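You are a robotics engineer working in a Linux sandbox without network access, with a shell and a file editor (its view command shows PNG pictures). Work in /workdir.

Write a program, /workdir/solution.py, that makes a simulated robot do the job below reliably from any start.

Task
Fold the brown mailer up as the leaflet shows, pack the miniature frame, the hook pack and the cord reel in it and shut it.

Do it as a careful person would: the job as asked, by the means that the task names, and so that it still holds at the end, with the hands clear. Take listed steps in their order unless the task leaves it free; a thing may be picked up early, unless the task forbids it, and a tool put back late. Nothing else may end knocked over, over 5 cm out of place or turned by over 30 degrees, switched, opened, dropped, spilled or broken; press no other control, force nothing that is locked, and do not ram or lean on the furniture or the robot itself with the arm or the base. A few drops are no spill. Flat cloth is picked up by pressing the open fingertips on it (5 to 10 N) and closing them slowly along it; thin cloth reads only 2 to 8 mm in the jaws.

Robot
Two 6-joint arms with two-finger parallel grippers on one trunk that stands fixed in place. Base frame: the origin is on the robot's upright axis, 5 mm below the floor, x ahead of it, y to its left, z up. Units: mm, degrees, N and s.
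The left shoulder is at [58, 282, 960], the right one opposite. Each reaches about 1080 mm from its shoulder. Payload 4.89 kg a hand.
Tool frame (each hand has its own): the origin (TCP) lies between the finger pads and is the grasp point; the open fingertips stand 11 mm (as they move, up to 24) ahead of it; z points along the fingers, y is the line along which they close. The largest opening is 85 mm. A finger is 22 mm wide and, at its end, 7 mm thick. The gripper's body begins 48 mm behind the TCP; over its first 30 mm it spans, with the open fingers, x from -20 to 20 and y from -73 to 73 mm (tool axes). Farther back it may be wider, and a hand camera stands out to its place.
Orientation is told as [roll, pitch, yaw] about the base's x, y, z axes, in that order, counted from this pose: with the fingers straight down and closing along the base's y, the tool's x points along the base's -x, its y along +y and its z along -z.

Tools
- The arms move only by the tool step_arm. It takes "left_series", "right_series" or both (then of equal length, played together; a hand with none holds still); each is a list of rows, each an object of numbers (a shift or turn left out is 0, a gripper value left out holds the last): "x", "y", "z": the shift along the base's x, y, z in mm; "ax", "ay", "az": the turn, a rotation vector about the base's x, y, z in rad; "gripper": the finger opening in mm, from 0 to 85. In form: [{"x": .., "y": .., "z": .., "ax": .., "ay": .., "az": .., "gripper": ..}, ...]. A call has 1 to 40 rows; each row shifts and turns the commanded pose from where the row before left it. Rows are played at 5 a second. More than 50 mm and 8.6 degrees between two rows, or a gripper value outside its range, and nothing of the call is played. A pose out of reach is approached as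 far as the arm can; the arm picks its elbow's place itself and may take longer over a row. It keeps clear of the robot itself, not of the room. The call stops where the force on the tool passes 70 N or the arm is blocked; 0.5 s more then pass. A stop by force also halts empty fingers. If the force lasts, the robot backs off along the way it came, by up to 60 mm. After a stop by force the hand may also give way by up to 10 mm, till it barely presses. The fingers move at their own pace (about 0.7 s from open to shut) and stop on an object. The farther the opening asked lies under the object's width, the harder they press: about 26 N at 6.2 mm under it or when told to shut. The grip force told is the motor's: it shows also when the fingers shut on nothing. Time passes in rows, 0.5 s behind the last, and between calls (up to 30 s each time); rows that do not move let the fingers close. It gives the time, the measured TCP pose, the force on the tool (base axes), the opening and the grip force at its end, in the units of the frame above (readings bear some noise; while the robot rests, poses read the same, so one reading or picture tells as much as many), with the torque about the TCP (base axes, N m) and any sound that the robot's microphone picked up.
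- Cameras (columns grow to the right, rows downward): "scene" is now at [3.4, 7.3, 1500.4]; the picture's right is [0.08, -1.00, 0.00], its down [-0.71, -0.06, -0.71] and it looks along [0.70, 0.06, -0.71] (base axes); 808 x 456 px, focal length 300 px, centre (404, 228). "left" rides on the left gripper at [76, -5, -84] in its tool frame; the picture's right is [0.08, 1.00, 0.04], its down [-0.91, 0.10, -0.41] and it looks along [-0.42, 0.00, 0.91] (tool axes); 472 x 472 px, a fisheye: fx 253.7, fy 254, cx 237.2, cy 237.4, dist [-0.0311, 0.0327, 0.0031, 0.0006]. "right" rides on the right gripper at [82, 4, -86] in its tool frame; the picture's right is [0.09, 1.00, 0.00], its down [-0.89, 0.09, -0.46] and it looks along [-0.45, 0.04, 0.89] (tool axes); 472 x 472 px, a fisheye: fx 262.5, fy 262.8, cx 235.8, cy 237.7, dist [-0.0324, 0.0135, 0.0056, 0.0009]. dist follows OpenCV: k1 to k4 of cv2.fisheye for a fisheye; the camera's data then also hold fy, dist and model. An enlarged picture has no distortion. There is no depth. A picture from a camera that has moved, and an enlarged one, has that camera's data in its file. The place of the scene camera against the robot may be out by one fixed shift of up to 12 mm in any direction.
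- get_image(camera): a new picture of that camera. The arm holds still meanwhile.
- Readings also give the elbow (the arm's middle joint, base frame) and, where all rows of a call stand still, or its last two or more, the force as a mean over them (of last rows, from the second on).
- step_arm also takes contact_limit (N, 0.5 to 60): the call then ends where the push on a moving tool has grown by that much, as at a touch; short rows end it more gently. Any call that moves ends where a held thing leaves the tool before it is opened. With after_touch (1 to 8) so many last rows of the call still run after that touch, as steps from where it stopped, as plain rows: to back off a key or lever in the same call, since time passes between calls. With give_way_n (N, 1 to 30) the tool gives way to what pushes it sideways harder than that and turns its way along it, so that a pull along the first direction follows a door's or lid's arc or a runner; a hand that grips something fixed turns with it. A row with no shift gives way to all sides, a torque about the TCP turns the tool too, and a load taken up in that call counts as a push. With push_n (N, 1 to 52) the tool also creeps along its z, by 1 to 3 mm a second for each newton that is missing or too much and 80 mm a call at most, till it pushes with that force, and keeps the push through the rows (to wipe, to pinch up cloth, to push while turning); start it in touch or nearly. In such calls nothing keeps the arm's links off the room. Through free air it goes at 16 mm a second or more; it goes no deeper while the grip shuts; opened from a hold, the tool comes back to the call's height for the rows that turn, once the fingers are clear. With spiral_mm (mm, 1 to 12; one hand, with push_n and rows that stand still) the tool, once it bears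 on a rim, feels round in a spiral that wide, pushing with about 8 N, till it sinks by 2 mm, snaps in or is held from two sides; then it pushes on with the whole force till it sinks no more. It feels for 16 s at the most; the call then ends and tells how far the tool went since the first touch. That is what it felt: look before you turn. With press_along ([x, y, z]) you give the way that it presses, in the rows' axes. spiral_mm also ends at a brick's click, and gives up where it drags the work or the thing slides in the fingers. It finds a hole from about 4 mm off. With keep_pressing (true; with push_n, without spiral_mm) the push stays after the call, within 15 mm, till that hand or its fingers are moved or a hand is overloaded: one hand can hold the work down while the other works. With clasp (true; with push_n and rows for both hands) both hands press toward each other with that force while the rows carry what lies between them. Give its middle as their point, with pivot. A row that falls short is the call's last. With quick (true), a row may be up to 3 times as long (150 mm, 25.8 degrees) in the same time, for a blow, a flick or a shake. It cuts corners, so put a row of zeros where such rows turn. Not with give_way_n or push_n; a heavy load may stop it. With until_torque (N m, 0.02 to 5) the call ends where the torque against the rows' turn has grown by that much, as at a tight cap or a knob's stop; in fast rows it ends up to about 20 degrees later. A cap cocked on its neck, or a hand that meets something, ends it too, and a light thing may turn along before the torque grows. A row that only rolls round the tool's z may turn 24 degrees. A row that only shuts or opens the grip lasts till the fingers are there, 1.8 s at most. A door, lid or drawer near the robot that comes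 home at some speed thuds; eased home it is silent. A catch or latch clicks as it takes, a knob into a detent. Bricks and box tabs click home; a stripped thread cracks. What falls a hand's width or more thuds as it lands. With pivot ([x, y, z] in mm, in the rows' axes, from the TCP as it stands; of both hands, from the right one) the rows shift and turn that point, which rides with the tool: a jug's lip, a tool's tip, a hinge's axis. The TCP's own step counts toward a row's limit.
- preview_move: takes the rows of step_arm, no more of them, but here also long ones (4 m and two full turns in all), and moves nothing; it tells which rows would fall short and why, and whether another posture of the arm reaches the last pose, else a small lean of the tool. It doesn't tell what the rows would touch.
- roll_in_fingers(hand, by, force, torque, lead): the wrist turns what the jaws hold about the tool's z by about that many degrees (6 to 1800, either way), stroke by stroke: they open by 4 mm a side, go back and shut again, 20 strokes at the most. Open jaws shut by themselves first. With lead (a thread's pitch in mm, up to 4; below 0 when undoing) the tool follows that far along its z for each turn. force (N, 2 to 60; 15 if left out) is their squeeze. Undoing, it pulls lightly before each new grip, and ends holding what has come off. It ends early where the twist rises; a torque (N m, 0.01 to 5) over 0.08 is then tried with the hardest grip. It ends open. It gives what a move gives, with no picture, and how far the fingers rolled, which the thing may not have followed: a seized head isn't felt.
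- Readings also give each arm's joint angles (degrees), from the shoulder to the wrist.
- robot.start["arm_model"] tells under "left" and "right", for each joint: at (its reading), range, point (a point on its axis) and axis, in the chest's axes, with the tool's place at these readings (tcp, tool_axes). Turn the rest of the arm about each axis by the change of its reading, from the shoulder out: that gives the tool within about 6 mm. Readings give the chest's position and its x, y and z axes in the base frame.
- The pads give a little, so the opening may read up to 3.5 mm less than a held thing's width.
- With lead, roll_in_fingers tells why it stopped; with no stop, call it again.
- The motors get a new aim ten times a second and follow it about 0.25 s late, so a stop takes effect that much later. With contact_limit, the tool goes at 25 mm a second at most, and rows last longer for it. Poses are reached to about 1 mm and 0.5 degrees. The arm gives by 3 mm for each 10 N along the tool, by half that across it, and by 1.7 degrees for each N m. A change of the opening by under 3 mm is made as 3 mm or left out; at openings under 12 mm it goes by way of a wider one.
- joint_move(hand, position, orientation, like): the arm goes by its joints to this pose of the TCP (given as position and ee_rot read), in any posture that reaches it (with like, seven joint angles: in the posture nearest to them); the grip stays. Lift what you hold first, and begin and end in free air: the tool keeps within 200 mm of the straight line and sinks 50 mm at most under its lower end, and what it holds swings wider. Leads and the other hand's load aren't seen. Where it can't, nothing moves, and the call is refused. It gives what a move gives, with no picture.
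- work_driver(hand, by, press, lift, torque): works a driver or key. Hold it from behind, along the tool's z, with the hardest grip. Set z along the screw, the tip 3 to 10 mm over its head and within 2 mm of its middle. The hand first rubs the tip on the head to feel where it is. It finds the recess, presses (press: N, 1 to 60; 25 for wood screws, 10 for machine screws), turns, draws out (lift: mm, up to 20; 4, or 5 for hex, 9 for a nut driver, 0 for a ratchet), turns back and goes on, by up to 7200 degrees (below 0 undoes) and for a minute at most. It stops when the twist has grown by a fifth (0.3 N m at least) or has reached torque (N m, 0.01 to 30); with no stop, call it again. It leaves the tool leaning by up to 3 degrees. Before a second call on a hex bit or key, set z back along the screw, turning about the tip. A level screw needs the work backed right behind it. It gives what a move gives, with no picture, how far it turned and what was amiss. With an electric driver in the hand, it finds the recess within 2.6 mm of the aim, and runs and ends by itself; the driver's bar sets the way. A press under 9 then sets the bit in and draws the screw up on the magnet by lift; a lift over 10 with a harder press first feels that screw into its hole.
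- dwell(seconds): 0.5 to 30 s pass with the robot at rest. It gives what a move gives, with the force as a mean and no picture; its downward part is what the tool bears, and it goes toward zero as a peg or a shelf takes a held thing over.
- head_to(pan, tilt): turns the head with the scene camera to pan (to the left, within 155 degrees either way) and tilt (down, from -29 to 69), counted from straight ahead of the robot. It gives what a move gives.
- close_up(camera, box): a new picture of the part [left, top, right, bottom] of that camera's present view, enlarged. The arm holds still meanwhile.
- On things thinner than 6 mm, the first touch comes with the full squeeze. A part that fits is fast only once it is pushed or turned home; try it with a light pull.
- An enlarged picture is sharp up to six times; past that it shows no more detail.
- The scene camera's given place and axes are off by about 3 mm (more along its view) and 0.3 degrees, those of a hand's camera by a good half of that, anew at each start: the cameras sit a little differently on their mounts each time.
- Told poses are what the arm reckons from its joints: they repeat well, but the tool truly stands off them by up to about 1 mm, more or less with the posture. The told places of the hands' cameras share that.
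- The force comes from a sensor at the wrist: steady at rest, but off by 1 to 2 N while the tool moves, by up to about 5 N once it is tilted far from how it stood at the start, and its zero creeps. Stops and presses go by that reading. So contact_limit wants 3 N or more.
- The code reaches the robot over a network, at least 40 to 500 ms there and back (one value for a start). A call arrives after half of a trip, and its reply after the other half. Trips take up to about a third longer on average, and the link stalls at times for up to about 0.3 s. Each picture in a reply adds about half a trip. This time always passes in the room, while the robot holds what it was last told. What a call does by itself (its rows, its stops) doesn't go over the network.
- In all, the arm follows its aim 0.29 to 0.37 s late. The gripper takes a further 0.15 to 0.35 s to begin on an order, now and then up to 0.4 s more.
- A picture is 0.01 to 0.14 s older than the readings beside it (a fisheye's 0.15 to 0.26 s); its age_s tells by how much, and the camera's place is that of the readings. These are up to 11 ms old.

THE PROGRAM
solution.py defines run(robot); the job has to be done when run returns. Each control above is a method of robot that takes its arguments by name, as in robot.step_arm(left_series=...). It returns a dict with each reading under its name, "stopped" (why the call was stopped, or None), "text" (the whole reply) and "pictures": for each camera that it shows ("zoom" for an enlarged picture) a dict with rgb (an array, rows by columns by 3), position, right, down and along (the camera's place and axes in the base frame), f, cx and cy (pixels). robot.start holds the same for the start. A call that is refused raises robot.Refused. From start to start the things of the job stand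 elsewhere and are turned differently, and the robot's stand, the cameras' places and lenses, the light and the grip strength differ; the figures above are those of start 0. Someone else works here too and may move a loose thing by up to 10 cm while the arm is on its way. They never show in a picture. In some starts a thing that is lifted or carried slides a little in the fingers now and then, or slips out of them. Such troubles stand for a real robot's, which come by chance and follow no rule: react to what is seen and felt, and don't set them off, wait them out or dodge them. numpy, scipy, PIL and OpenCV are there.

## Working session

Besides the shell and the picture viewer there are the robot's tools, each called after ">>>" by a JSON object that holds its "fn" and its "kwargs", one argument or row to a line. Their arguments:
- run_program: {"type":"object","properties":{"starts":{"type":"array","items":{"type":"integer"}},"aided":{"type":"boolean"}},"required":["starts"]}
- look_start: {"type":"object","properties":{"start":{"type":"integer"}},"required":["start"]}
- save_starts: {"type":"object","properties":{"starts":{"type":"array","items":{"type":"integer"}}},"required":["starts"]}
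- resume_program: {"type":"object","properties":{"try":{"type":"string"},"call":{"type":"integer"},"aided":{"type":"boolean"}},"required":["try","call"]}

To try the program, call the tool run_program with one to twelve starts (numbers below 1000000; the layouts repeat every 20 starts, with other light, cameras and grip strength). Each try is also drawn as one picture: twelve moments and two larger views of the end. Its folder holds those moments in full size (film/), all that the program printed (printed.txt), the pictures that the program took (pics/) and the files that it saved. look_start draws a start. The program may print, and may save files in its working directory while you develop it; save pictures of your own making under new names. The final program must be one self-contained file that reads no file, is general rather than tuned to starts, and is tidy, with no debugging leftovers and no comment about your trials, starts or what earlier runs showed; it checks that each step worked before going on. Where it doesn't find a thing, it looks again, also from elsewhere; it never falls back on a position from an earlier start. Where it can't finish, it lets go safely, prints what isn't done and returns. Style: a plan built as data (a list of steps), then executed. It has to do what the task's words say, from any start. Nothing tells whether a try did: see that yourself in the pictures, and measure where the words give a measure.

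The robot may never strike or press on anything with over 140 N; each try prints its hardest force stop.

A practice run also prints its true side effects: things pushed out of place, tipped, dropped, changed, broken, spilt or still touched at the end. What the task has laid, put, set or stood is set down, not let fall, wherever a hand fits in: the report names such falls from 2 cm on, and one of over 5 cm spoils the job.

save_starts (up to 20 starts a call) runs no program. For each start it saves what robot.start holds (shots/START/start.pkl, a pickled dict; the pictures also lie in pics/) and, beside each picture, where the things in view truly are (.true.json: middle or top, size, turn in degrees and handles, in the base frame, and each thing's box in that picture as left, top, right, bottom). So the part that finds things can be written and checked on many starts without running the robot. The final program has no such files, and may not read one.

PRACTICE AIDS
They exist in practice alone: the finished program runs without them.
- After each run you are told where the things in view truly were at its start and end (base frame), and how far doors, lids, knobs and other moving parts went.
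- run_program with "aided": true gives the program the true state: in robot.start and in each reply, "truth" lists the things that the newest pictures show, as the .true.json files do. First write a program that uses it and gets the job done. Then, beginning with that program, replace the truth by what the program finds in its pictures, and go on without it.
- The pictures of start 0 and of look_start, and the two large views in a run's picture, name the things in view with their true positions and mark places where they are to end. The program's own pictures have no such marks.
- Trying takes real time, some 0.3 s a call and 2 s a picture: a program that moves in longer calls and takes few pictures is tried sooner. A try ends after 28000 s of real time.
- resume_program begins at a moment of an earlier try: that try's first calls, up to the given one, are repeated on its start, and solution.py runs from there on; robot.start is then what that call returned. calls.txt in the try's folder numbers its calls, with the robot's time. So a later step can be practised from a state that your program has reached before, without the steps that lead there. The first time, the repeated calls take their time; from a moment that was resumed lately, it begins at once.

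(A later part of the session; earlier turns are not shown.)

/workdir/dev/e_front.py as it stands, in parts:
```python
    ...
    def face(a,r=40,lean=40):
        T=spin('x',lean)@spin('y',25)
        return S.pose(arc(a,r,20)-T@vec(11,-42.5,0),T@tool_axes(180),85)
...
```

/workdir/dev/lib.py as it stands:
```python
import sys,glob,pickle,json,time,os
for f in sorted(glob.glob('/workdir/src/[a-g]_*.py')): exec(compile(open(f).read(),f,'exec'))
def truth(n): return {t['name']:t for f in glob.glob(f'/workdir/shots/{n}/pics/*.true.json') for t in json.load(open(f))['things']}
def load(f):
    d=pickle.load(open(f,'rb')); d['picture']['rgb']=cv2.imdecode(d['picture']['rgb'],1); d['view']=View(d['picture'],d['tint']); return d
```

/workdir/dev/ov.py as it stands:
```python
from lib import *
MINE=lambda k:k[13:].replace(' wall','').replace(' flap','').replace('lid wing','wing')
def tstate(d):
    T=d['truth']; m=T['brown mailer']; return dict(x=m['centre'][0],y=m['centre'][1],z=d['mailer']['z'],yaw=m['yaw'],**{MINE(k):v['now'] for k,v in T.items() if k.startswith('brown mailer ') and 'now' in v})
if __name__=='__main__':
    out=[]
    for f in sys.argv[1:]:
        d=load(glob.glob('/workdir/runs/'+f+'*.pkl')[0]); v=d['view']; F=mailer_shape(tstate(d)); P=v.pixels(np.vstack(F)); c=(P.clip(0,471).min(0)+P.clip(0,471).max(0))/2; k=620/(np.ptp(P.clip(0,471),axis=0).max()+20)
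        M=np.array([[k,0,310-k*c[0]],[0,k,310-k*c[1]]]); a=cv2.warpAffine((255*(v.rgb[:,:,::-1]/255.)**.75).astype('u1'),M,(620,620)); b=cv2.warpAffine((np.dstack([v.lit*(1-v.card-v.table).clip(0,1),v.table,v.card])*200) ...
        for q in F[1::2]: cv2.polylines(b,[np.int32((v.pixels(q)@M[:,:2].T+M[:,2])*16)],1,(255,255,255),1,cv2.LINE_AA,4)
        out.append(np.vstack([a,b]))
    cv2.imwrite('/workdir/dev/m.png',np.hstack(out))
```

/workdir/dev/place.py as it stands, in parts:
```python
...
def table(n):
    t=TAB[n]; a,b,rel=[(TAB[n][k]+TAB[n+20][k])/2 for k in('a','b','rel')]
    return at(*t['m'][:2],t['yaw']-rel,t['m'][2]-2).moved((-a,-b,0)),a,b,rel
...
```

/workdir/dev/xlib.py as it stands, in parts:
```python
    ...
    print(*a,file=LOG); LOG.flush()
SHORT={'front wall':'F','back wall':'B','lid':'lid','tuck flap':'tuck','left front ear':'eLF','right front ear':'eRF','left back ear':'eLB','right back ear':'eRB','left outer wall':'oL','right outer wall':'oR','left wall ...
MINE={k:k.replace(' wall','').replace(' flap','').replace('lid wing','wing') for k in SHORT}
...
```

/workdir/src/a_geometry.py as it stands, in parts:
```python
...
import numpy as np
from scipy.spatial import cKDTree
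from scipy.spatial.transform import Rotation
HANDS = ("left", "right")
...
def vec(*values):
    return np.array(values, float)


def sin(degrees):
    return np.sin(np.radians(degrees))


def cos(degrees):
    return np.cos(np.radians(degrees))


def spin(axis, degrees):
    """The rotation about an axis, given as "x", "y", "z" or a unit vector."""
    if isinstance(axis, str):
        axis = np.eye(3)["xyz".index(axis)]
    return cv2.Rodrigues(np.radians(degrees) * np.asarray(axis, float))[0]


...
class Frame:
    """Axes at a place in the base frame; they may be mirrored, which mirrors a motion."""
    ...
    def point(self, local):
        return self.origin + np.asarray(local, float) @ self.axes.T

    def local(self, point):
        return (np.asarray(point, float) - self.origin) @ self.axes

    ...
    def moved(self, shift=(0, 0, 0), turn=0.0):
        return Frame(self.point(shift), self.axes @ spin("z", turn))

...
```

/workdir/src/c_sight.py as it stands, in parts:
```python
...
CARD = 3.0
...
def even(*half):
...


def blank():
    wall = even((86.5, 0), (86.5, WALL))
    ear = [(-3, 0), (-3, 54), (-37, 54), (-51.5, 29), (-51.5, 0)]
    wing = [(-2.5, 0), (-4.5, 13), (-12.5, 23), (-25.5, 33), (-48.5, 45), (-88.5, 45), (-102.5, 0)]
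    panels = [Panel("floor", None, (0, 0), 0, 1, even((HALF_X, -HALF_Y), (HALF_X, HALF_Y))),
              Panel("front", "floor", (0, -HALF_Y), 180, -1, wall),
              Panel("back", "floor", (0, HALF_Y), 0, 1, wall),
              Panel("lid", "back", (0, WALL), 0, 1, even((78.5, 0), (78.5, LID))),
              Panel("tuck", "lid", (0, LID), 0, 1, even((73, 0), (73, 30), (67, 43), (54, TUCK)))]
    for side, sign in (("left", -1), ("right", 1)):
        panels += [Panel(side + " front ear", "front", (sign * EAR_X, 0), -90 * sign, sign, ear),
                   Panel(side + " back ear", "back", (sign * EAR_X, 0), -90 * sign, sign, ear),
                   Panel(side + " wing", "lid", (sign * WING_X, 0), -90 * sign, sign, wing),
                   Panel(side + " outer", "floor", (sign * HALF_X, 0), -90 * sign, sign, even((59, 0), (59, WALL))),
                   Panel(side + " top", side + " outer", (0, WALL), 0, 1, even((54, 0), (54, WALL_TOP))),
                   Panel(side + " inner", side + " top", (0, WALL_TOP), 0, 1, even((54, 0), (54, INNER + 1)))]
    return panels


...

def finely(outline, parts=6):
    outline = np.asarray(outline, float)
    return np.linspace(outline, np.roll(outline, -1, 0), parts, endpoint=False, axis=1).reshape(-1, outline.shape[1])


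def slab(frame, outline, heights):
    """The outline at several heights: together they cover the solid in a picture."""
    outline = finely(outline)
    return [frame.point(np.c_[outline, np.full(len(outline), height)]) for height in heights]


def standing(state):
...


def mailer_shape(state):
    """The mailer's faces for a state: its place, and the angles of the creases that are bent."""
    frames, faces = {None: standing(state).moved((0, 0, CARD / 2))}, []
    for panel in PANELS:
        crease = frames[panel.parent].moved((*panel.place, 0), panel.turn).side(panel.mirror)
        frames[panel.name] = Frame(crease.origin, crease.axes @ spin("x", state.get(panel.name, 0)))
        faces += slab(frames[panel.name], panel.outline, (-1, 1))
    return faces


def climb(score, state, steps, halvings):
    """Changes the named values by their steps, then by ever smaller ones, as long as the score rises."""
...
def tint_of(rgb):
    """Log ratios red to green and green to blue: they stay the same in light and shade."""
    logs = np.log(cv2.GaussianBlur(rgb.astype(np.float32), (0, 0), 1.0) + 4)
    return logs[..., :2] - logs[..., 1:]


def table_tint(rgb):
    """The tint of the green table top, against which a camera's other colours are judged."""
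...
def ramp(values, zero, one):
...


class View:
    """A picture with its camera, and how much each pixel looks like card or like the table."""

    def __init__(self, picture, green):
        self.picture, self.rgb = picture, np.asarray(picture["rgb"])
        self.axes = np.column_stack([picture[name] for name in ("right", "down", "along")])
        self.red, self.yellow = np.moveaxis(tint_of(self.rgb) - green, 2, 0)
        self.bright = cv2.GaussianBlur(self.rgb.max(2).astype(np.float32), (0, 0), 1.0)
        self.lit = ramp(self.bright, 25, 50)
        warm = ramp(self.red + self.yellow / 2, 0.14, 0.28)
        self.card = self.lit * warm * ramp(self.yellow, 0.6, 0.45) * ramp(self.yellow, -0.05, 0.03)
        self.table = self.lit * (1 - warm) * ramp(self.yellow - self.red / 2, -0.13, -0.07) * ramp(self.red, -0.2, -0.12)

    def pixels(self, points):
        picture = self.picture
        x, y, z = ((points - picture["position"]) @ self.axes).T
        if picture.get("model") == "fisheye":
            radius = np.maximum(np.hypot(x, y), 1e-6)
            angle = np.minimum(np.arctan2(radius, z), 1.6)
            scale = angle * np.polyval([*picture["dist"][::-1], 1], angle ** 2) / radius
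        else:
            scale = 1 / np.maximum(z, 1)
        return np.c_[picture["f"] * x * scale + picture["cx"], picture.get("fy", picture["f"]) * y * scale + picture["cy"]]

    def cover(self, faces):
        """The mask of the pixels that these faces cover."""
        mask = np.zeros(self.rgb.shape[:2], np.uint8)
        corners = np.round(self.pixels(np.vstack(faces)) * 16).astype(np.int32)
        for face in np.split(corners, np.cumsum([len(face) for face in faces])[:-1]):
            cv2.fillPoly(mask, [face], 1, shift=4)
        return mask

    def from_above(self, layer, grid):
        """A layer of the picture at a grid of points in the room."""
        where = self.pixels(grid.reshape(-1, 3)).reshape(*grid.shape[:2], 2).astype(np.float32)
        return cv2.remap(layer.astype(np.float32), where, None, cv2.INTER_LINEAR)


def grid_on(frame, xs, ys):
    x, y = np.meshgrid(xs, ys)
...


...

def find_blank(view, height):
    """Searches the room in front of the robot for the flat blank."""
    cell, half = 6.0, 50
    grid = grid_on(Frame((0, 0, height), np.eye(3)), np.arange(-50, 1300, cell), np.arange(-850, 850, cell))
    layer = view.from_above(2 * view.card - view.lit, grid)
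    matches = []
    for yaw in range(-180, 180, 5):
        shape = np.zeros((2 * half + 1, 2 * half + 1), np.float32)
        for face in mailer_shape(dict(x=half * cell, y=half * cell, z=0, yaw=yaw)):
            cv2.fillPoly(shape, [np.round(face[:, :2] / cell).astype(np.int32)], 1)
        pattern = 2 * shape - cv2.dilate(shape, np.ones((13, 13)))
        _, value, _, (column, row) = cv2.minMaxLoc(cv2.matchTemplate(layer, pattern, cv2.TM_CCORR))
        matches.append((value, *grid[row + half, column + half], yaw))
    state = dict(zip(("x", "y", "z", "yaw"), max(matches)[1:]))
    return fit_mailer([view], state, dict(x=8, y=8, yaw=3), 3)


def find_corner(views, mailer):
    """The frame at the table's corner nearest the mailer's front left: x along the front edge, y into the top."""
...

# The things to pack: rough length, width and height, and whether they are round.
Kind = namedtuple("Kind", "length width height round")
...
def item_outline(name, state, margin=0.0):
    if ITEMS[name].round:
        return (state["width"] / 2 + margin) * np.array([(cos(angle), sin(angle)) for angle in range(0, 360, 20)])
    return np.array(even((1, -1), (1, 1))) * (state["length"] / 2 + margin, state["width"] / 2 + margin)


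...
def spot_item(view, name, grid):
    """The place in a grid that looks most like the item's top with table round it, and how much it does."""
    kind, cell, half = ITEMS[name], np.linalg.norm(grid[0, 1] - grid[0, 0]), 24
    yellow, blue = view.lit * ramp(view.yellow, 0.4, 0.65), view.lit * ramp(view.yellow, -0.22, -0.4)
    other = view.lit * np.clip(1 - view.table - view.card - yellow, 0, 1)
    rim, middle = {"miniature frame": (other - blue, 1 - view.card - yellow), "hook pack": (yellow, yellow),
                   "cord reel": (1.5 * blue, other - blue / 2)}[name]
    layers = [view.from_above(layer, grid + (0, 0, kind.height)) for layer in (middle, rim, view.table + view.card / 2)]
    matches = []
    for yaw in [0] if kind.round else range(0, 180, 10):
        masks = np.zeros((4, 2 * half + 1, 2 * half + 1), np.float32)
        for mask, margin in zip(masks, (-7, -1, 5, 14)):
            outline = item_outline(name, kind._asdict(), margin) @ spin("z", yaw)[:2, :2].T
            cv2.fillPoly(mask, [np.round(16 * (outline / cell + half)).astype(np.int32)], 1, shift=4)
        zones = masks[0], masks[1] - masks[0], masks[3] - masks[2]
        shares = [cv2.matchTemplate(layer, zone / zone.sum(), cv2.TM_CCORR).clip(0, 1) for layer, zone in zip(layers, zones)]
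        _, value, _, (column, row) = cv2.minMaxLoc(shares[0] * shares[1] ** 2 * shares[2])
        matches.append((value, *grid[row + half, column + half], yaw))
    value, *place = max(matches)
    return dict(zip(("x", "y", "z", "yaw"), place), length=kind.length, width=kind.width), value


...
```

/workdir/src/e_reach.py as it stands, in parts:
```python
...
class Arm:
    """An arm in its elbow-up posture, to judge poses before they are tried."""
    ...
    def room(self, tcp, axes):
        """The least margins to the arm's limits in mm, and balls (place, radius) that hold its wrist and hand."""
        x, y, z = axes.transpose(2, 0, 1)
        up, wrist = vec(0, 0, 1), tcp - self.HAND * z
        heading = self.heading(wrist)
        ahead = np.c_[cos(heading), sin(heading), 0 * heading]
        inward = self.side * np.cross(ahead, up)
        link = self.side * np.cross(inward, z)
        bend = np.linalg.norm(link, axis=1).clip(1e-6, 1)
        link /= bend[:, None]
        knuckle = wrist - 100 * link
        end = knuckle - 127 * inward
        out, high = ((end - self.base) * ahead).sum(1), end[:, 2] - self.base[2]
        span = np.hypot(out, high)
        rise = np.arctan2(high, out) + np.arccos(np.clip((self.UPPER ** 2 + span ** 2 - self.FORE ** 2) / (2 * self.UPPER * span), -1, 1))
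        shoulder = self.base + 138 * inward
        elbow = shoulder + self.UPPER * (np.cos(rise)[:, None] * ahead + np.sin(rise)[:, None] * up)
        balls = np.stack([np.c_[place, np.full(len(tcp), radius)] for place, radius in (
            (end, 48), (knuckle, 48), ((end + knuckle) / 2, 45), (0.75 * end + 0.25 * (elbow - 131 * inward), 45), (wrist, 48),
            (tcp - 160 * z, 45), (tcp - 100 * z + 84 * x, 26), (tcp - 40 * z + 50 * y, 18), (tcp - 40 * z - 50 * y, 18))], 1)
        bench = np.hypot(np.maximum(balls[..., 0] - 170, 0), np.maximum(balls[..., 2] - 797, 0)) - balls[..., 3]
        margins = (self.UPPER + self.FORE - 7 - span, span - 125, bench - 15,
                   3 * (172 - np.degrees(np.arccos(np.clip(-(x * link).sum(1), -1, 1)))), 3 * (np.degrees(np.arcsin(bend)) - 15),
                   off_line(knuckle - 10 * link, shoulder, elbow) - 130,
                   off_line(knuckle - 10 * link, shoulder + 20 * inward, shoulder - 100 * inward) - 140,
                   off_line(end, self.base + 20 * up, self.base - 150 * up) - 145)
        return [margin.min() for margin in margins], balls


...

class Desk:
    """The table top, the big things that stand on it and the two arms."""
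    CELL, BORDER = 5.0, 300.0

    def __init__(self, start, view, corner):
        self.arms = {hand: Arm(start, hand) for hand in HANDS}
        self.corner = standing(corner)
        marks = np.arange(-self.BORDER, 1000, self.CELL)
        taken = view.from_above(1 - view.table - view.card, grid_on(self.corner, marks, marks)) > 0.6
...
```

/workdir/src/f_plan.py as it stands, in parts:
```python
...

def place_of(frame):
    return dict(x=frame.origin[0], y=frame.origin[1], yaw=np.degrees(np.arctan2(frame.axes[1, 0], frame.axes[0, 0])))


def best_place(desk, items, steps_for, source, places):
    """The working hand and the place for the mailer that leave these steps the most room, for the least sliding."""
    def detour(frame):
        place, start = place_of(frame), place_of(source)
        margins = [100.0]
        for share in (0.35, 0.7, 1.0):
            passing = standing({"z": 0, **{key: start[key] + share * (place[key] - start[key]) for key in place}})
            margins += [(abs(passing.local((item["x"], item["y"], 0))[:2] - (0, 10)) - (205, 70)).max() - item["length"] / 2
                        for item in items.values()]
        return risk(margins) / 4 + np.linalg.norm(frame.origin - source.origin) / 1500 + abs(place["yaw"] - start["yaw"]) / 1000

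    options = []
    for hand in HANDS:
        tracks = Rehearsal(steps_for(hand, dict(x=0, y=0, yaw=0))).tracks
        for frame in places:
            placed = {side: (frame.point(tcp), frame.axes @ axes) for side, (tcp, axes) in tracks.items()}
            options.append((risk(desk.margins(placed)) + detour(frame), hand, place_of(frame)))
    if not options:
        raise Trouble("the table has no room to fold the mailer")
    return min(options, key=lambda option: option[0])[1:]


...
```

View /workdir/dev/m.png

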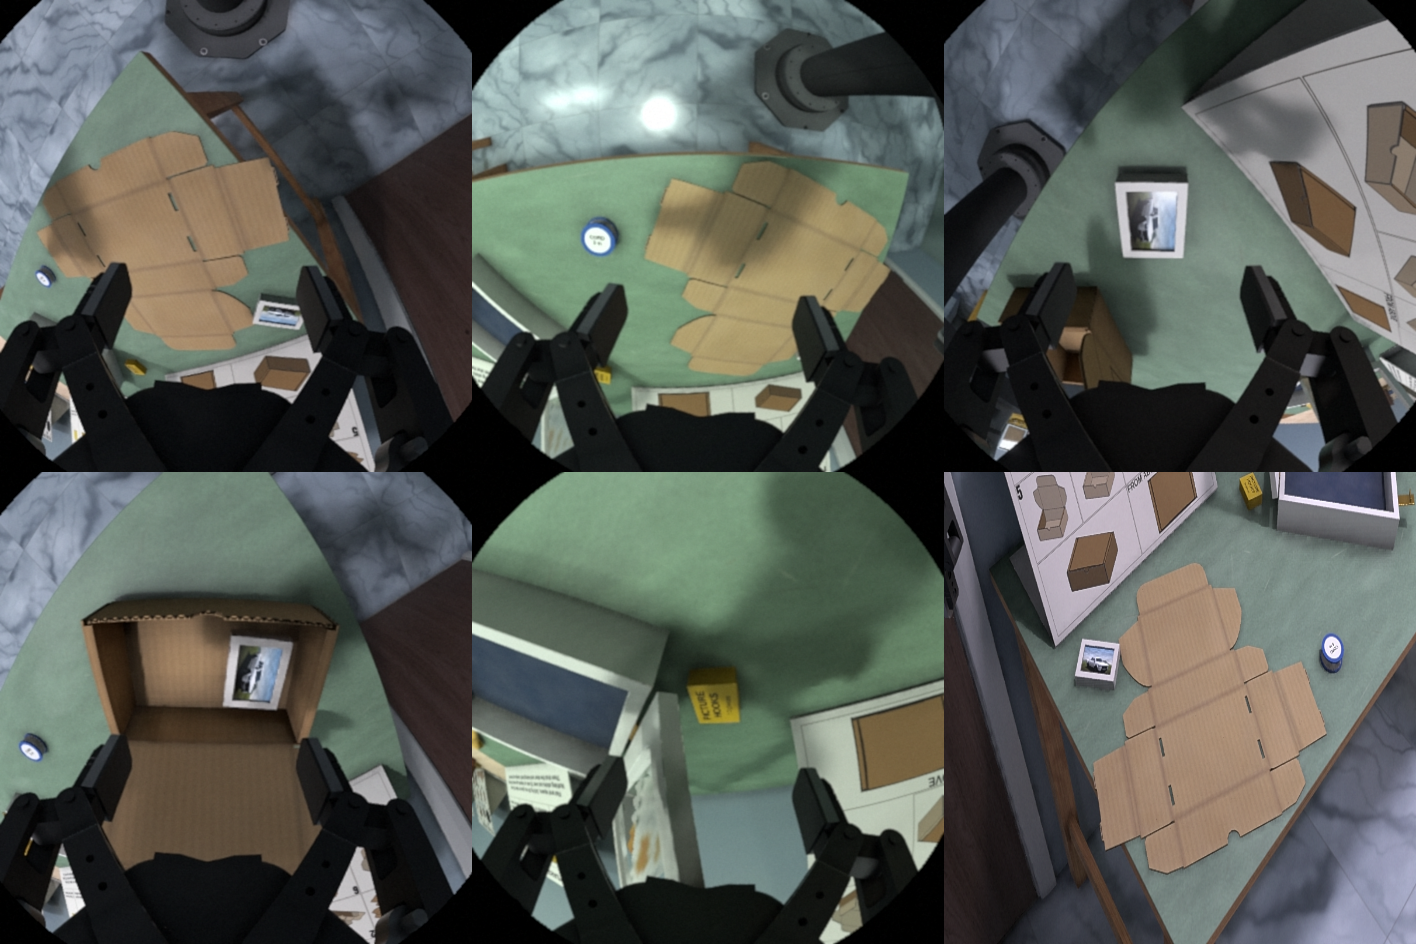

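```bash
cd /workdir
cd dev; cat > t_col.py <<'E'
from lib import *
for n in range(40):
    T=truth(n); m=T['brown mailer']; S=pickle.load(open(f'/workdir/shots/{n}/start.pkl','rb')); z=m['foot_top_z'][0]; M=Frame((*m['centre'][:2],z),spin('z',m['yaw']))
    t=pickle.load(open('tables.pkl','rb'))[n]; C=M.moved(turn=-t['rel']).moved((-t['a'],-t['b'],0))
    p=S['pictures']['scene']; g=table_tint(p['rgb']); v=View(p,g)
    def med(G,top=50):
        a=np.stack([v.from_above(q,G).ravel() for q in(v.red,v.yellow,v.bright)],1)
        return np.median(a[a[:,2]>=np.percentile(a[:,2],top)],0)
    tb=med(grid_on(C,np.arange(30,500,8),np.arange(400,435,8)),0); w=med(grid_on(C,np.arange(120,400,8),np.arange(470,560,8))); c=med(grid_on(M,np.arange(-80,80,8),np.arange(-80,200,8)))
    q=(w-tb)[0]/2-(w-tb)[1]
    print(n,g.round(2),'tab',tb[:2].round(2),int(tb[2]),'white',(w-tb)[:2].round(2),(w[2]/tb[2]).round(2),'card',(c-tb)[:2].round(2),(c[2]/tb[2]).round(2)) if n in(0,1,2,4,13,17,21,27,30) or q<.14 or w[2]/tb[2]<1.35 or abs(tb[:2]).max()>.025 else 0
E
python3 t_col.py
```

```text
0 [-0.16 -0.  ] tab [-0.  0.] 93 white [ 0.21 -0.06] 2.0 card [0.35 0.17] 1.55
1 [-0.14  0.1 ] tab [0.   0.01] 102 white [ 0.21 -0.09] 1.96 card [0.34 0.14] 1.53
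2 [-0.12  0.04] tab [0.04 0.01] 130 white [ 0.14 -0.11] 1.41 card [0.26 0.13] 1.26
3 [-0.14  0.21] tab [0.05 0.01] 95 white [ 0.15 -0.08] 1.68 card [0.28 0.21] 1.62
4 [-0.13  0.08] tab [0.   0.01] 106 white [ 0.14 -0.03] 1.53 card [0.26 0.2 ] 1.3
5 [-0.14  0.02] tab [0.11 0.03] 119 white [ 0.1  -0.13] 1.76 card [0.24 0.09] 1.45
13 [-0.15  0.15] tab [0.   0.01] 85 white [ 0.16 -0.02] 1.85 card [0.31 0.17] 1.56
15 [-0.05  0.11] tab [0. 0.] 85 white [ 0.13 -0.06] 2.2 card [0.26 0.17] 1.78
17 [-0.15  0.11] tab [0.02 0.01] 111 white [ 0.12 -0.04] 1.62 card [0.23 0.17] 1.28
19 [-0.13  0.13] tab [-0.  0.] 112 white [ 0.17 -0.06] 1.63 card [0.31 0.17] 1.32
21 [-0.14  0.06] tab [0.   0.01] 118 white [ 0.17 -0.06] 1.74 card [0.3  0.12] 1.53
23 [-0.23  0.07] tab [0.02 0.  ] 97 white [ 0.14 -0.04] 1.6 card [0.28 0.15] 1.28
25 [-0.16  0.11] tab [0.08 0.03] 91 white [ 0.11 -0.07] 1.8 card [0.26 0.21] 1.68
27 [-0.23  0.09] tab [-0.    0.01] 122 white [ 0.18 -0.02] 1.63 card [0.32 0.19] 1.14
30 [-0.15  0.1 ] tab [-0.    0.01] 139 white [ 0.15 -0.03] 1.55 card [0.3  0.17] 1.34
31 [-0.09  0.09] tab [-0.    0.01] 121 white [ 0.16 -0.04] 1.64 card [0.31 0.19] 1.44
33 [0.  0.1] tab [0.   0.01] 80 white [ 0.13 -0.06] 1.98 card [0.3  0.15] 1.8
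34 [-0.15  0.11] tab [0.   0.01] 108 white [ 0.14 -0.04] 1.56 card [0.33 0.2 ] 1.31
38 [-0.1   0.05] tab [0.02 0.01] 80 white [ 0.16 -0.04] 1.94 card [0.32 0.17] 1.67
```

```bash
cd /workdir && python3 - <<'E'
s=open('src/c_sight.py').read()
s=s.replace('''def finely(outline, parts=6):
    outline = np.asarray(outline, float)
    return np.linspace(outline, np.roll(outline, -1, 0), parts, endpoint=False, axis=1).reshape(-1, outline.shape[1])


def slab(frame, outline, heights):
    """The outline at several heights: together they cover the solid in a picture."""
    outline = finely(outline)
    return [frame.point(np.c_[outline, np.full(len(outline), height)]) for height in heights]
''','''def slab(frame, outline, heights):
    """The outline at several heights: together they cover the solid in a picture."""
    return [frame.point(outline + (0, 0, height)) for height in heights]
''').replace('''def blank():''','''def finely(outline, spacing=7.0):
    """An outline as points in the plane z = 0, about that far apart."""
    corners = np.c_[outline, np.zeros(len(outline))]
    return np.vstack([np.linspace(start, end, 1 + int(np.linalg.norm(end - start) / spacing), endpoint=False)
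                      for start, end in zip(corners, np.roll(corners, -1, 0))])


def blank():''').replace("    return panels\n","    return [panel._replace(outline=finely(panel.outline)) for panel in panels]\n").replace("panel.outline, (-1, 1))","panel.outline, (-CARD / 2, CARD / 2))")
a=s.index('class View'); b=s.index('    def cover')
s=s[:a]+'''class View:
    """A picture with its camera, and how much each pixel looks like card or like the table."""

    def __init__(self, picture, green, error=(0,) * 6):
        self.picture, self.rgb = picture, np.asarray(picture["rgb"])
        self.correct(error)
        self.red, self.yellow = np.moveaxis(tint_of(self.rgb) - green, 2, 0)
        self.bright = cv2.GaussianBlur(self.rgb.max(2).astype(np.float32), (0, 0), 1.0)
        self.lit = ramp(self.bright, 18, 36)
        self.card = self.lit * ramp(self.red + self.yellow, 0.2, 0.32) * ramp(self.yellow, 0.65, 0.5) * ramp(self.yellow, 0, 0.06)
        self.table = (self.lit * ramp(self.red - self.yellow / 2, 0.12, 0.07) * ramp(abs(self.yellow), 0.2, 0.12)
                      * ramp(self.red, -0.25, -0.15) * (1 - self.card))

    def correct(self, error):
        """Shifts the camera along its own axes (mm) and turns it about them (degrees)."""
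        told = np.column_stack([self.picture[name] for name in ("right", "down", "along")])
        self.position = self.picture["position"] + told @ error[:3]
        self.axes = told @ cv2.Rodrigues(np.radians(vec(*error[3:])))[0]

    def pixels(self, points):
        picture = self.picture
        x, y, z = ((points - self.position) @ self.axes).T
        if picture.get("model") == "fisheye":
            radius = np.maximum(np.hypot(x, y), 1e-6)
            angle = np.minimum(np.arctan2(radius, z), 1.6)
            scale = angle * np.polyval([*picture["dist"][::-1], 1], angle ** 2) / radius
        else:
            scale = 1 / np.maximum(z, 1)
        return np.c_[picture["f"] * x * scale + picture["cx"], picture.get("fy", picture["f"]) * y * scale + picture["cy"]]

    def pixel_size(self, points):
        return np.linalg.norm(points - self.position, axis=-1) / self.picture["f"]

'''+s[b:]
s=s.replace('''        where = self.pixels(grid.reshape(-1, 3)).reshape(*grid.shape[:2], 2).astype(np.float32)
        return cv2.remap(layer.astype(np.float32), where, None, cv2.INTER_LINEAR)
''','''        return sample(layer, self.pixels(grid.reshape(-1, 3)).reshape(*grid.shape[:2], 2))

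    def edges(self, faces, inside, outside, reach):
        """The faces' points that lie on their outline, its normals there, and where the picture shows the edge."""
        points = np.vstack(faces)
        at = self.pixels(points)
        along = self.pixels(points + np.vstack([np.roll(face, -1, 0) - np.roll(face, 1, 0) for face in faces]) / 50) - at
        normal = along[:, ::-1] * (1, -1) / np.linalg.norm(along, axis=1, keepdims=True).clip(1e-9)
        covered = sample(self.cover(faces), at[:, None] + vec(-5, -1.7, 1.7, 5)[:, None] * normal[:, None])
        outward = covered @ (1, 1, -1, -1)
        normal *= np.sign(outward)[:, None]
        offsets = np.arange(-reach - 3, reach + 4)
        lines = at[:, None] + offsets[:, None] * normal[:, None]
        colours = sample(self.rgb, lines)
        likeness = sample(inside, lines)[:, :-6] * sample(outside, lines)[:, 6:]
        best = (likeness * np.linalg.norm(colours[:, 4:-2] - colours[:, 2:-4], axis=2)).argmax(1)
        across = colours[np.arange(len(at))[:, None], best[:, None] + np.arange(7)]
        contrast = across[:, 0] - across[:, 6]
        shares = ((across - across[:, 6:]) * contrast[:, None]).sum(2) / (contrast ** 2).sum(1, keepdims=True).clip(1)
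        found = at + (offsets[best] + shares.clip(0, 1).sum(1) - 0.5)[:, None] * normal
        seen = np.flatnonzero((abs(outward) > 1.7) & (likeness[np.arange(len(at)), best] > 0.4))
        return seen, normal[seen], found[seen]
''').replace('''class View:''','''def sample(layer, pixels):
    return cv2.remap(layer.astype(np.float32), pixels.astype(np.float32), None, cv2.INTER_LINEAR)


class View:''').replace("(0, 0), 1.0) + 4)","(0, 0), 1.0) + 2)")
s=s.replace('''def find_blank(''','''def fit_edges(views, layers, shape, state, spreads):
    """Changes the named values, each by about its spread at most, till the shape's outline lies on the edges seen."""
    def changed(changes):
        return {**state, **{name: state.get(name, 0) + change * spread for (name, spread), change in zip(spreads.items(), changes)}}

    def misfit(changes):
        points = np.vstack(shape(changed(changes)))
        gaps = np.concatenate([((view.pixels(points[seen]) - found) * normal).sum(1) * view.pixel_size(points[seen])
                               for view, (seen, normal, found) in zip(views, marks)])
        return np.r_[gaps / np.sqrt(1 + (gaps / leeway) ** 2) / 2.5, changes]
    changes = np.zeros(len(spreads))
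    for reach, leeway in ((10, 6.0), (6, 3.0), (4, 2.0)):
        faces = shape(changed(changes))
        marks = [view.edges(faces, *layers(view), reach) for view in views]
        changes = least_squares(misfit, changes, max_nfev=8).x
    shape(changed(changes))
    return changed(changes)


def card_layers(view):
    return view.card, np.maximum(view.table, ramp(view.bright, 50, 65) * ramp(view.yellow, -0.03, -0.1))


def fit_cameras(views, state):
    """How each hand's camera sits off its told place, from several views {hand: views} of the blank."""
    def errors(trial):
        return {hand: [trial.get((hand, index), 0) for index in range(6)] for hand in views}

    def shape(trial):
        for hand, error in errors(trial).items():
            for view in views[hand]:
                view.correct(error)
        return mailer_shape(trial)
    spreads = {(hand, index): spread for hand in views for index, spread in enumerate((1.5, 1.5, 2, 0.2, 0.2, 0.2))}
    fitted = fit_edges(sum(views.values(), []), card_layers, shape, state, {"x": 10, "y": 10, "yaw": 3, **spreads})
    return {name: fitted[name] for name in state}, errors(fitted)


def find_blank(''')
s=s.replace('''        return (state["width"] / 2 + margin) * np.array([(cos(angle), sin(angle)) for angle in range(0, 360, 20)])
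    return np.array(even((1, -1), (1, 1))) * (state["length"] / 2 + margin, state["width"] / 2 + margin)
''','''        return (state["width"] / 2 + margin) * np.array([(cos(angle), sin(angle), 0) for angle in range(0, 360, 8)])
    return finely(even((1, -1), (1, 1)), 0.13) * (state["length"] / 2 + margin, state["width"] / 2 + margin, 0)
''').replace('''margin) @ spin("z", yaw)[:2, :2].T''','''margin) @ spin("z", yaw)[:2].T''')
open('src/c_sight.py','w').write(s)
s=open('src/a_geometry.py').read().replace("from scipy.spatial import","from scipy.optimize import least_squares\nfrom scipy.spatial import"); open('src/a_geometry.py','w').write(s)
E
cd dev; cat > t_loc.py <<'E'
from ov import *
def pairs(run):
    fs=sorted(glob.glob(f'/workdir/runs/{run}/v*.pkl')); out=[]
    for a,b in zip(fs,fs[1:]):
        if a.endswith('left.pkl') and b.endswith('right.pkl') and int(b.split('/v')[-1][:3])==int(a.split('/v')[-1][:3])+1: out.append((load(a),load(b)))
    return out
def fine(d):
    t=tstate(d); T=d['truth']; Y=[]
    for k in('front ear','back ear','lid wing','outer wall','wall top','inner wall'):
        l,r=T.get('brown mailer left '+k),T.get('brown mailer right '+k)
        if l and r and abs(l['now']-r['now'])<2:
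            v=np.subtract(r['centre'],l['centre']); y=np.degrees(np.arctan2(v[1],v[0]))
            if abs(y-t['yaw'])<.8: Y.append(y)
    if Y: t['yaw']=np.mean(Y)
    return t
if __name__=='__main__':
  for run in sys.argv[1:]:
    P=pairs(run); t0=time.time(); t=fine(P[0][0]); s,E=fit_cameras({h:[d['view']] for h,d in zip(HANDS,P[0])},t)
    print(run,standing(t).local(standing(s).origin)[:2].round(1),round(s['yaw']-t['yaw'],2),{h:np.round(e,1).tolist() for h,e in E.items()},round(time.time()-t0,1)); o=[]
    for p in P[1:]:
        t=fine(p[1]); V=[d['view'] for d in p]
        for v,h in zip(V,HANDS): v.correct(E[h])
        m=p[1]['mailer']; sp=dict(x=5,y=5,yaw=2,lid=8,tuck=5,back=3,front=3,**{f'{a} {b}':k for a in HANDS for b,k in(('outer',4),('top',6),('back ear',8)) if m.get(f'{a} {b.replace("top","outer")}',0) not in(0,90)})
        s=fit_edges(V,card_layers,mailer_shape,m,sp); e=standing(t).local(standing(s).origin)
        o.append(f"{e[0]:.1f},{e[1]:.1f},{s['yaw']-t['yaw']:.1f} L{s['lid']+s['back']-t.get('lid',0)-t.get('back',0):.0f}")
    print(' | '.join(o),round(time.time()-t0,1))
E
OMP_NUM_THREADS=1 python3 t_loc.py 037_start0 037_start2 037_start10
```

```text
037_start0 [1.7 1. ] 0.16 {'left': [2.5, -0.7, 4.3, 0.2, 0.2, -0.0], 'right': [-1.3, -2.1, 0.3, 0.2, -0.0, -0.0]} 0.3
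0.7,-0.7,-0.1 L0 | 0.5,0.5,0.9 L-10 | 0.2,0.5,1.0 L-1 | 1.4,-0.3,0.6 L4 | 1.6,-2.0,-0.6 L-5 | 1.7,-0.5,0.4 L-3 | 1.7,-1.6,0.4 L-7 | 2.2,-1.8,0.2 L-7 | 0.3,-1.9,-0.1 L-8 | 0.6,0.6,1.4 L-7 | 0.6,0.2,1.4 L-1 | 0.5,0.2,1.4 L1 | 0.5,0.5,1.8 L-0 | -1.7,-0.4,2.1 L2 | 1.7,-1.2,0.1 L-1 | 2.7,-1.5,-0.4 L-2 3.1
037_start2 [1.6 0.3] 0.35 {'left': [1.2, -1.7, 4.7, 0.1, 0.2, 0.0], 'right': [-1.0, -2.5, 7.2, 0.5, -0.1, 0.1]} 0.3
-1.3,-1.2,-0.6 L-0 | -1.6,-0.8,0.6 L-4 | -2.0,-1.3,0.5 L-4 | 3.4,-1.2,0.5 L-3 | 2.8,-2.3,0.6 L-6 | 2.2,-1.0,-1.4 L-8 | 1.7,0.3,-0.2 L-6 | 2.0,-0.3,-0.0 L-6 | -2.0,-2.9,0.8 L-6 | -0.4,-0.9,2.6 L-2 | -1.3,-1.0,2.8 L0 | -1.4,-3.1,1.7 L-2 | -4.7,-4.0,1.0 L3 | -7.1,-1.5,3.0 L5 | 2.3,0.1,-1.0 L-7 | 2.6,0.1,-2.3 L-7 | 7.0,-4.5,0.8 L-6 | -6.7,-4.4,0.7 L7 | -9.8,-5.1,0.8 L-0 3.8
037_start10 [1.7 0.1] -0.03 {'left': [1.3, 1.5, -6.1, -0.3, -0.1, -0.1], 'right': [-0.8, 0.7, -5.8, -0.1, 0.1, 0.1]} 0.3
1.3,-56.8,0.5 L7 0.4
```

```bash
cd /workdir/dev; cat > ov2.py <<'E'
from t_loc import *
out=[]
for f in sys.argv[1:]:
    d=load(glob.glob('/workdir/runs/'+f+'*.pkl')[0]); v=d['view']; F=mailer_shape(fine(d)); P=v.pixels(np.vstack(F)); c=(P.clip(0,471).min(0)+P.clip(0,471).max(0))/2; k=660/(np.ptp(P.clip(0,471),axis=0).max()+20)
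    M=np.array([[k,0,330-k*c[0]],[0,k,330-k*c[1]]]); a=cv2.warpAffine((255*(v.rgb[:,:,::-1]/255.)**.7).astype('u1'),M,(660,660)); W=lambda p:np.int32((p@M[:,:2].T+M[:,2])*16)
    seen,n,found=v.edges(F,*card_layers(v),8)
    for p,q in zip(W(P[seen]),W(found)): cv2.circle(a,p,20,(0,255,255),-1,cv2.LINE_AA,4); cv2.circle(a,q,20,(0,0,255),-1,cv2.LINE_AA,4)
    out.append(a)
cv2.imwrite('/workdir/dev/m.png',np.hstack(out))
E
python3 ov2.py 037_start2/v006 037_start2/v144 037_start2/v145
```

```text
(no output)
```

View /workdir/dev/m.png

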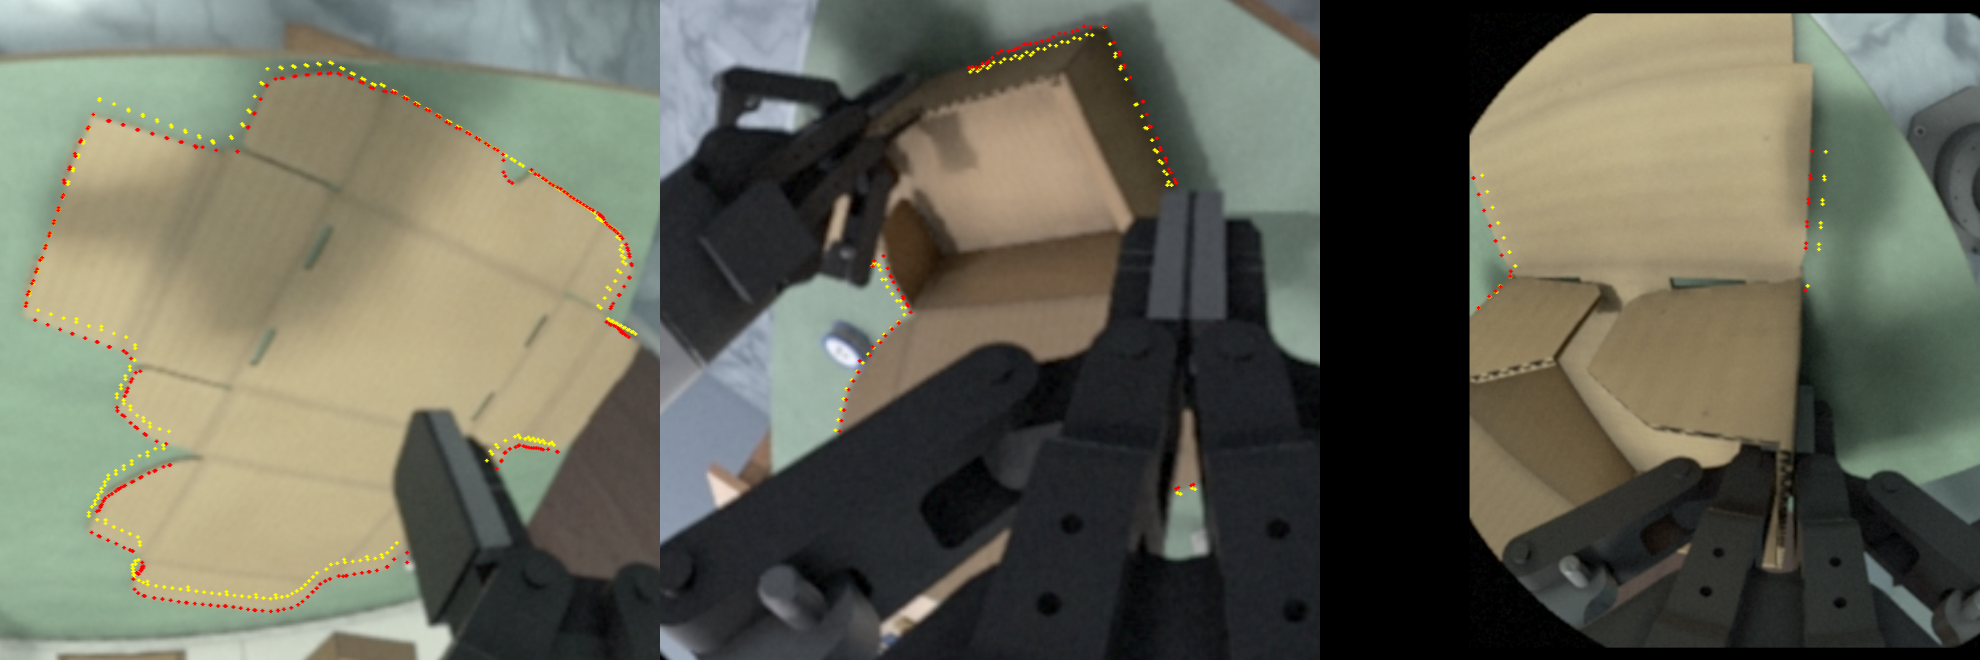

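```bash
cd /workdir && python3 - <<'E'
s=open('src/c_sight.py').read()
s=s.replace('''# The things to pack''','''def sheet(*corners):
    """A four-sided face in space, as points along its edges."""
    corners = vec(*corners)
    return np.linspace(corners, np.roll(corners, -1, 0), 40, endpoint=False, axis=1).reshape(-1, 3)


def leaflet_shape(state):
    """The leaflet's wedge, from the middle of its foot."""
    return [standing(state).point(sheet((-210, 0, 0), (210, 0, 0), (210, deep, high), (-210, deep, high)))
            for deep, high in ((135, 265), (190, 265), (190, 170), (190, 80), (190, 0))]


def case_shape(state):
    """The white box frame that stands by, and the bars of its open glass door."""
    body = [sheet((-118, -134, high), (118, -134, high), (118, 134, high), (-118, 134, high)) for high in (0, 18, 36, 54)]
    bars = [sheet((x, y, 54), (x + 22, y, 54), (x + 22, y + 69, 312), (x, y + 69, 312)) for x in (-118, 96) for y in (134, 148)]
    return [standing(state).point(face * state["size"]) for face in body + bars]


def find_obstacles(view, corner):
    """The faces of the leaflet, the wall behind it and the box frame."""
    top = view.cover([corner.point(sheet((10, 10, 0), (1100, 10, 0), (1100, 590, 0), (10, 590, 0)))])
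    layer = top * (1 - 2 * view.table - 1.5 * view.card)

    def fit(shape, guesses, steps):
        def score(trial):
            return (layer * view.cover(shape(trial))).sum() if abs(trial["size"] - 1) < 0.09 else -np.inf
        return max((climb(score, {**place_of(guess), "z": corner.origin[2], "size": 1}, steps, 2) for guess in guesses), key=score)
    leaflet = fit(leaflet_shape, [corner.moved((250, 450, 0))], dict(x=20, y=20))
    grid = grid_on(corner, np.arange(150, 1000, 10.0), np.arange(20, 420, 10.0))
    lining = cv2.blur(view.from_above(view.blue, grid), (17, 17), borderType=cv2.BORDER_CONSTANT)
    middle = Frame(grid.reshape(-1, 3)[lining.argmax()], corner.axes)
    case = fit(case_shape, [middle.moved(turn=turn) for turn in range(-60, 61, 30)], dict(x=16, y=16, yaw=8, size=0.04))
    door = standing(case).point(sheet((-118, 141, 54), (118, 141, 54), (118, 210, 312), (-118, 210, 312)) * case["size"])
    wall = standing(leaflet).point(sheet((-600, 190, 0), (800, 190, 0), (800, 190, 700), (-600, 190, 700)))
    return leaflet_shape(leaflet) + case_shape(case) + [door, wall]


# The things to pack''').replace('''def mailer_shape(''','''def place_of(frame):
    return dict(x=frame.origin[0], y=frame.origin[1], yaw=np.degrees(np.arctan2(frame.axes[1, 0], frame.axes[0, 0])))


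def mailer_shape(''').replace('''
    def correct(''','''        self.blue = self.lit * ramp(self.yellow, -0.2, -0.36)

    def correct(''').replace("yellow, blue = view.lit * ramp(view.yellow, 0.4, 0.65), view.lit * ramp(view.yellow, -0.22, -0.4)","yellow, blue = view.lit * ramp(view.yellow, 0.45, 0.7), view.blue")
open('src/c_sight.py','w').write(s)
s=open('src/f_plan.py').read(); a=s.index('def place_of'); b=s.index('def best_place'); open('src/f_plan.py','w').write(s[:a]+s[b:])
s=open('src/e_reach.py').read()
s=s.replace('''        balls = np.stack([np.c_[place, np.full(len(tcp), radius)] for place, radius in (
            (end, 48), (knuckle, 48), ((end + knuckle) / 2, 45), (0.75 * end + 0.25 * (elbow - 131 * inward), 45), (wrist, 48),
            (tcp - 160 * z, 45), (tcp - 100 * z + 84 * x, 26), (tcp - 40 * z + 50 * y, 18), (tcp - 40 * z - 50 * y, 18))], 1)
        bench = np.hypot(np.maximum(balls[..., 0] - 170, 0), np.maximum(balls[..., 2] - 797, 0)) - balls[..., 3]
''','''        balls = [(shoulder + share * (elbow - shoulder), 62) for share in (0.4, 0.6, 0.8, 1)]
        balls += [(end + share * (elbow - 131 * inward - end), 48) for share in (0.8, 0.6, 0.4, 0.2, 0)]
        balls += [((end + knuckle) / 2, 45), (knuckle, 48), (wrist, 48), (tcp - 170 * z, 45)]
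        balls += [(tcp - 100 * z, 45), (tcp - 100 * z + 84 * x, 28), (tcp - 85 * z - 38 * x, 20)]
        balls += [(tcp - 45 * z + side * y, 20) for side in (-50, 50)]
        balls = np.stack([np.c_[place, np.full(len(tcp), radius)] for place, radius in balls], 1)
        bench = np.hypot(np.maximum(balls[..., 0] - 170, 0), np.maximum(balls[..., 2] - 797, 0)) - balls[..., 3]
''').replace("that hold its wrist and hand","that hold the arm and, last, the hand")
s=s[:s.index('class Desk')]+'''def filled(faces, rings):
    """Points all over the faces."""
    return np.vstack([face.mean(0) + share * (face - face.mean(0)) for face in faces for share in np.linspace(0, 1, rings)])


class Desk:
    """The table top, the big things that stand on it and the two arms."""
    CELL, BORDER, CELLS = 10.0, vec(400, 400, 0), (150, 115, 75)
    HAND_BALLS = 5

    def __init__(self, start, corner, obstacles):
        self.arms = {hand: Arm(start, hand) for hand in HANDS}
        self.corner = corner
        free = np.ones(self.CELLS, bool)
        free[self.cells(filled(obstacles, 30))] = False
        self.gaps = self.CELL * distance_transform_edt(free)

    def cells(self, points):
        cells = ((self.corner.local(points) + self.BORDER) / self.CELL).round().astype(int)
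        return tuple(np.moveaxis(cells.clip(0, np.subtract(self.CELLS, 1)), -1, 0))

    def inside(self, points):
        """How far the points all lie within the table's edges."""
        return self.corner.local(points)[..., :2].min()

    def margins(self, tracks, mailer=None):
        """The margins that both hands' tracks leave to the arms' limits, each other, the room and a tree of points."""
        margins, arms = [], []
        for hand in HANDS:
            limits, balls = self.arms[hand].room(*tracks[hand])
            margins += limits + [(self.gaps[self.cells(balls[..., :3])] - balls[..., 3]).min() - 10]
            if mailer:
                margins.append((mailer.query(balls[..., :3], distance_upper_bound=200)[0] - balls[..., 3])[:, :-2].min() + 15)
            arms.append(balls[:, :-self.HAND_BALLS])
        left, right = arms[0][:, :, None], arms[1][:, None]
        return margins + [(np.linalg.norm((left - right)[..., :3], axis=-1) - (left + right)[..., 3]).min()]
'''
open('src/e_reach.py','w').write(s)
s=open('src/a_geometry.py').read().replace("from scipy.optimize","from scipy.ndimage import distance_transform_edt\nfrom scipy.optimize"); open('src/a_geometry.py','w').write(s)
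E
cd dev; cat > t_obs.py <<'E'
from lib import *
tiles=[]
for n in map(int,sys.argv[1:]):
    T=truth(n); m=T['brown mailer']; S=pickle.load(open(f'/workdir/shots/{n}/start.pkl','rb')); v=View(S['pictures']['scene'],table_tint(S['pictures']['scene']['rgb']))
    z=m['foot_top_z'][0]; s,q=find_blank(v,z); C=standing(find_corner([v],s)); t0=time.time(); O=find_obstacles(v,C); t0=time.time()-t0
    im=v.rgb[:,:,::-1].copy()
    for f in O[:1]+O[8:-1]: cv2.polylines(im,[np.int32(v.pixels(f))],1,(0,0,255),1)
    g=grid_on(C,np.arange(-50,1000,3.4),np.arange(-50,850,3.4)); tiles.append(v.from_above(im,g).astype('u1')[::-1]); e=np.hypot(s['x']-m['centre'][0],s['y']-m['centre'][1])
    if 'box frame door' in T or q<.9 or e>20: print(n,round(q,2),round(e),'box frame door' in T and (O[-2].mean(0)-T['box frame door']['centre']).round(),round(t0,1))
cv2.imwrite('m.png',np.vstack([np.hstack(tiles[i:i+5]) for i in range(0,len(tiles),5)]))
E
python3 t_obs.py $(seq 0 19)
```

```text
4 0.99 8 [ 17. -10.   2.] 0.2
6 1.0 2 [11. -6.  3.] 0.1
10 1.0 7 [ 9. -6.  3.] 0.2
13 0.99 2 [  8. -12.   2.] 0.2
14 1.0 17 [24.  1.  3.] 0.2
16 1.0 7 [-88.  11.   4.] 0.2
```

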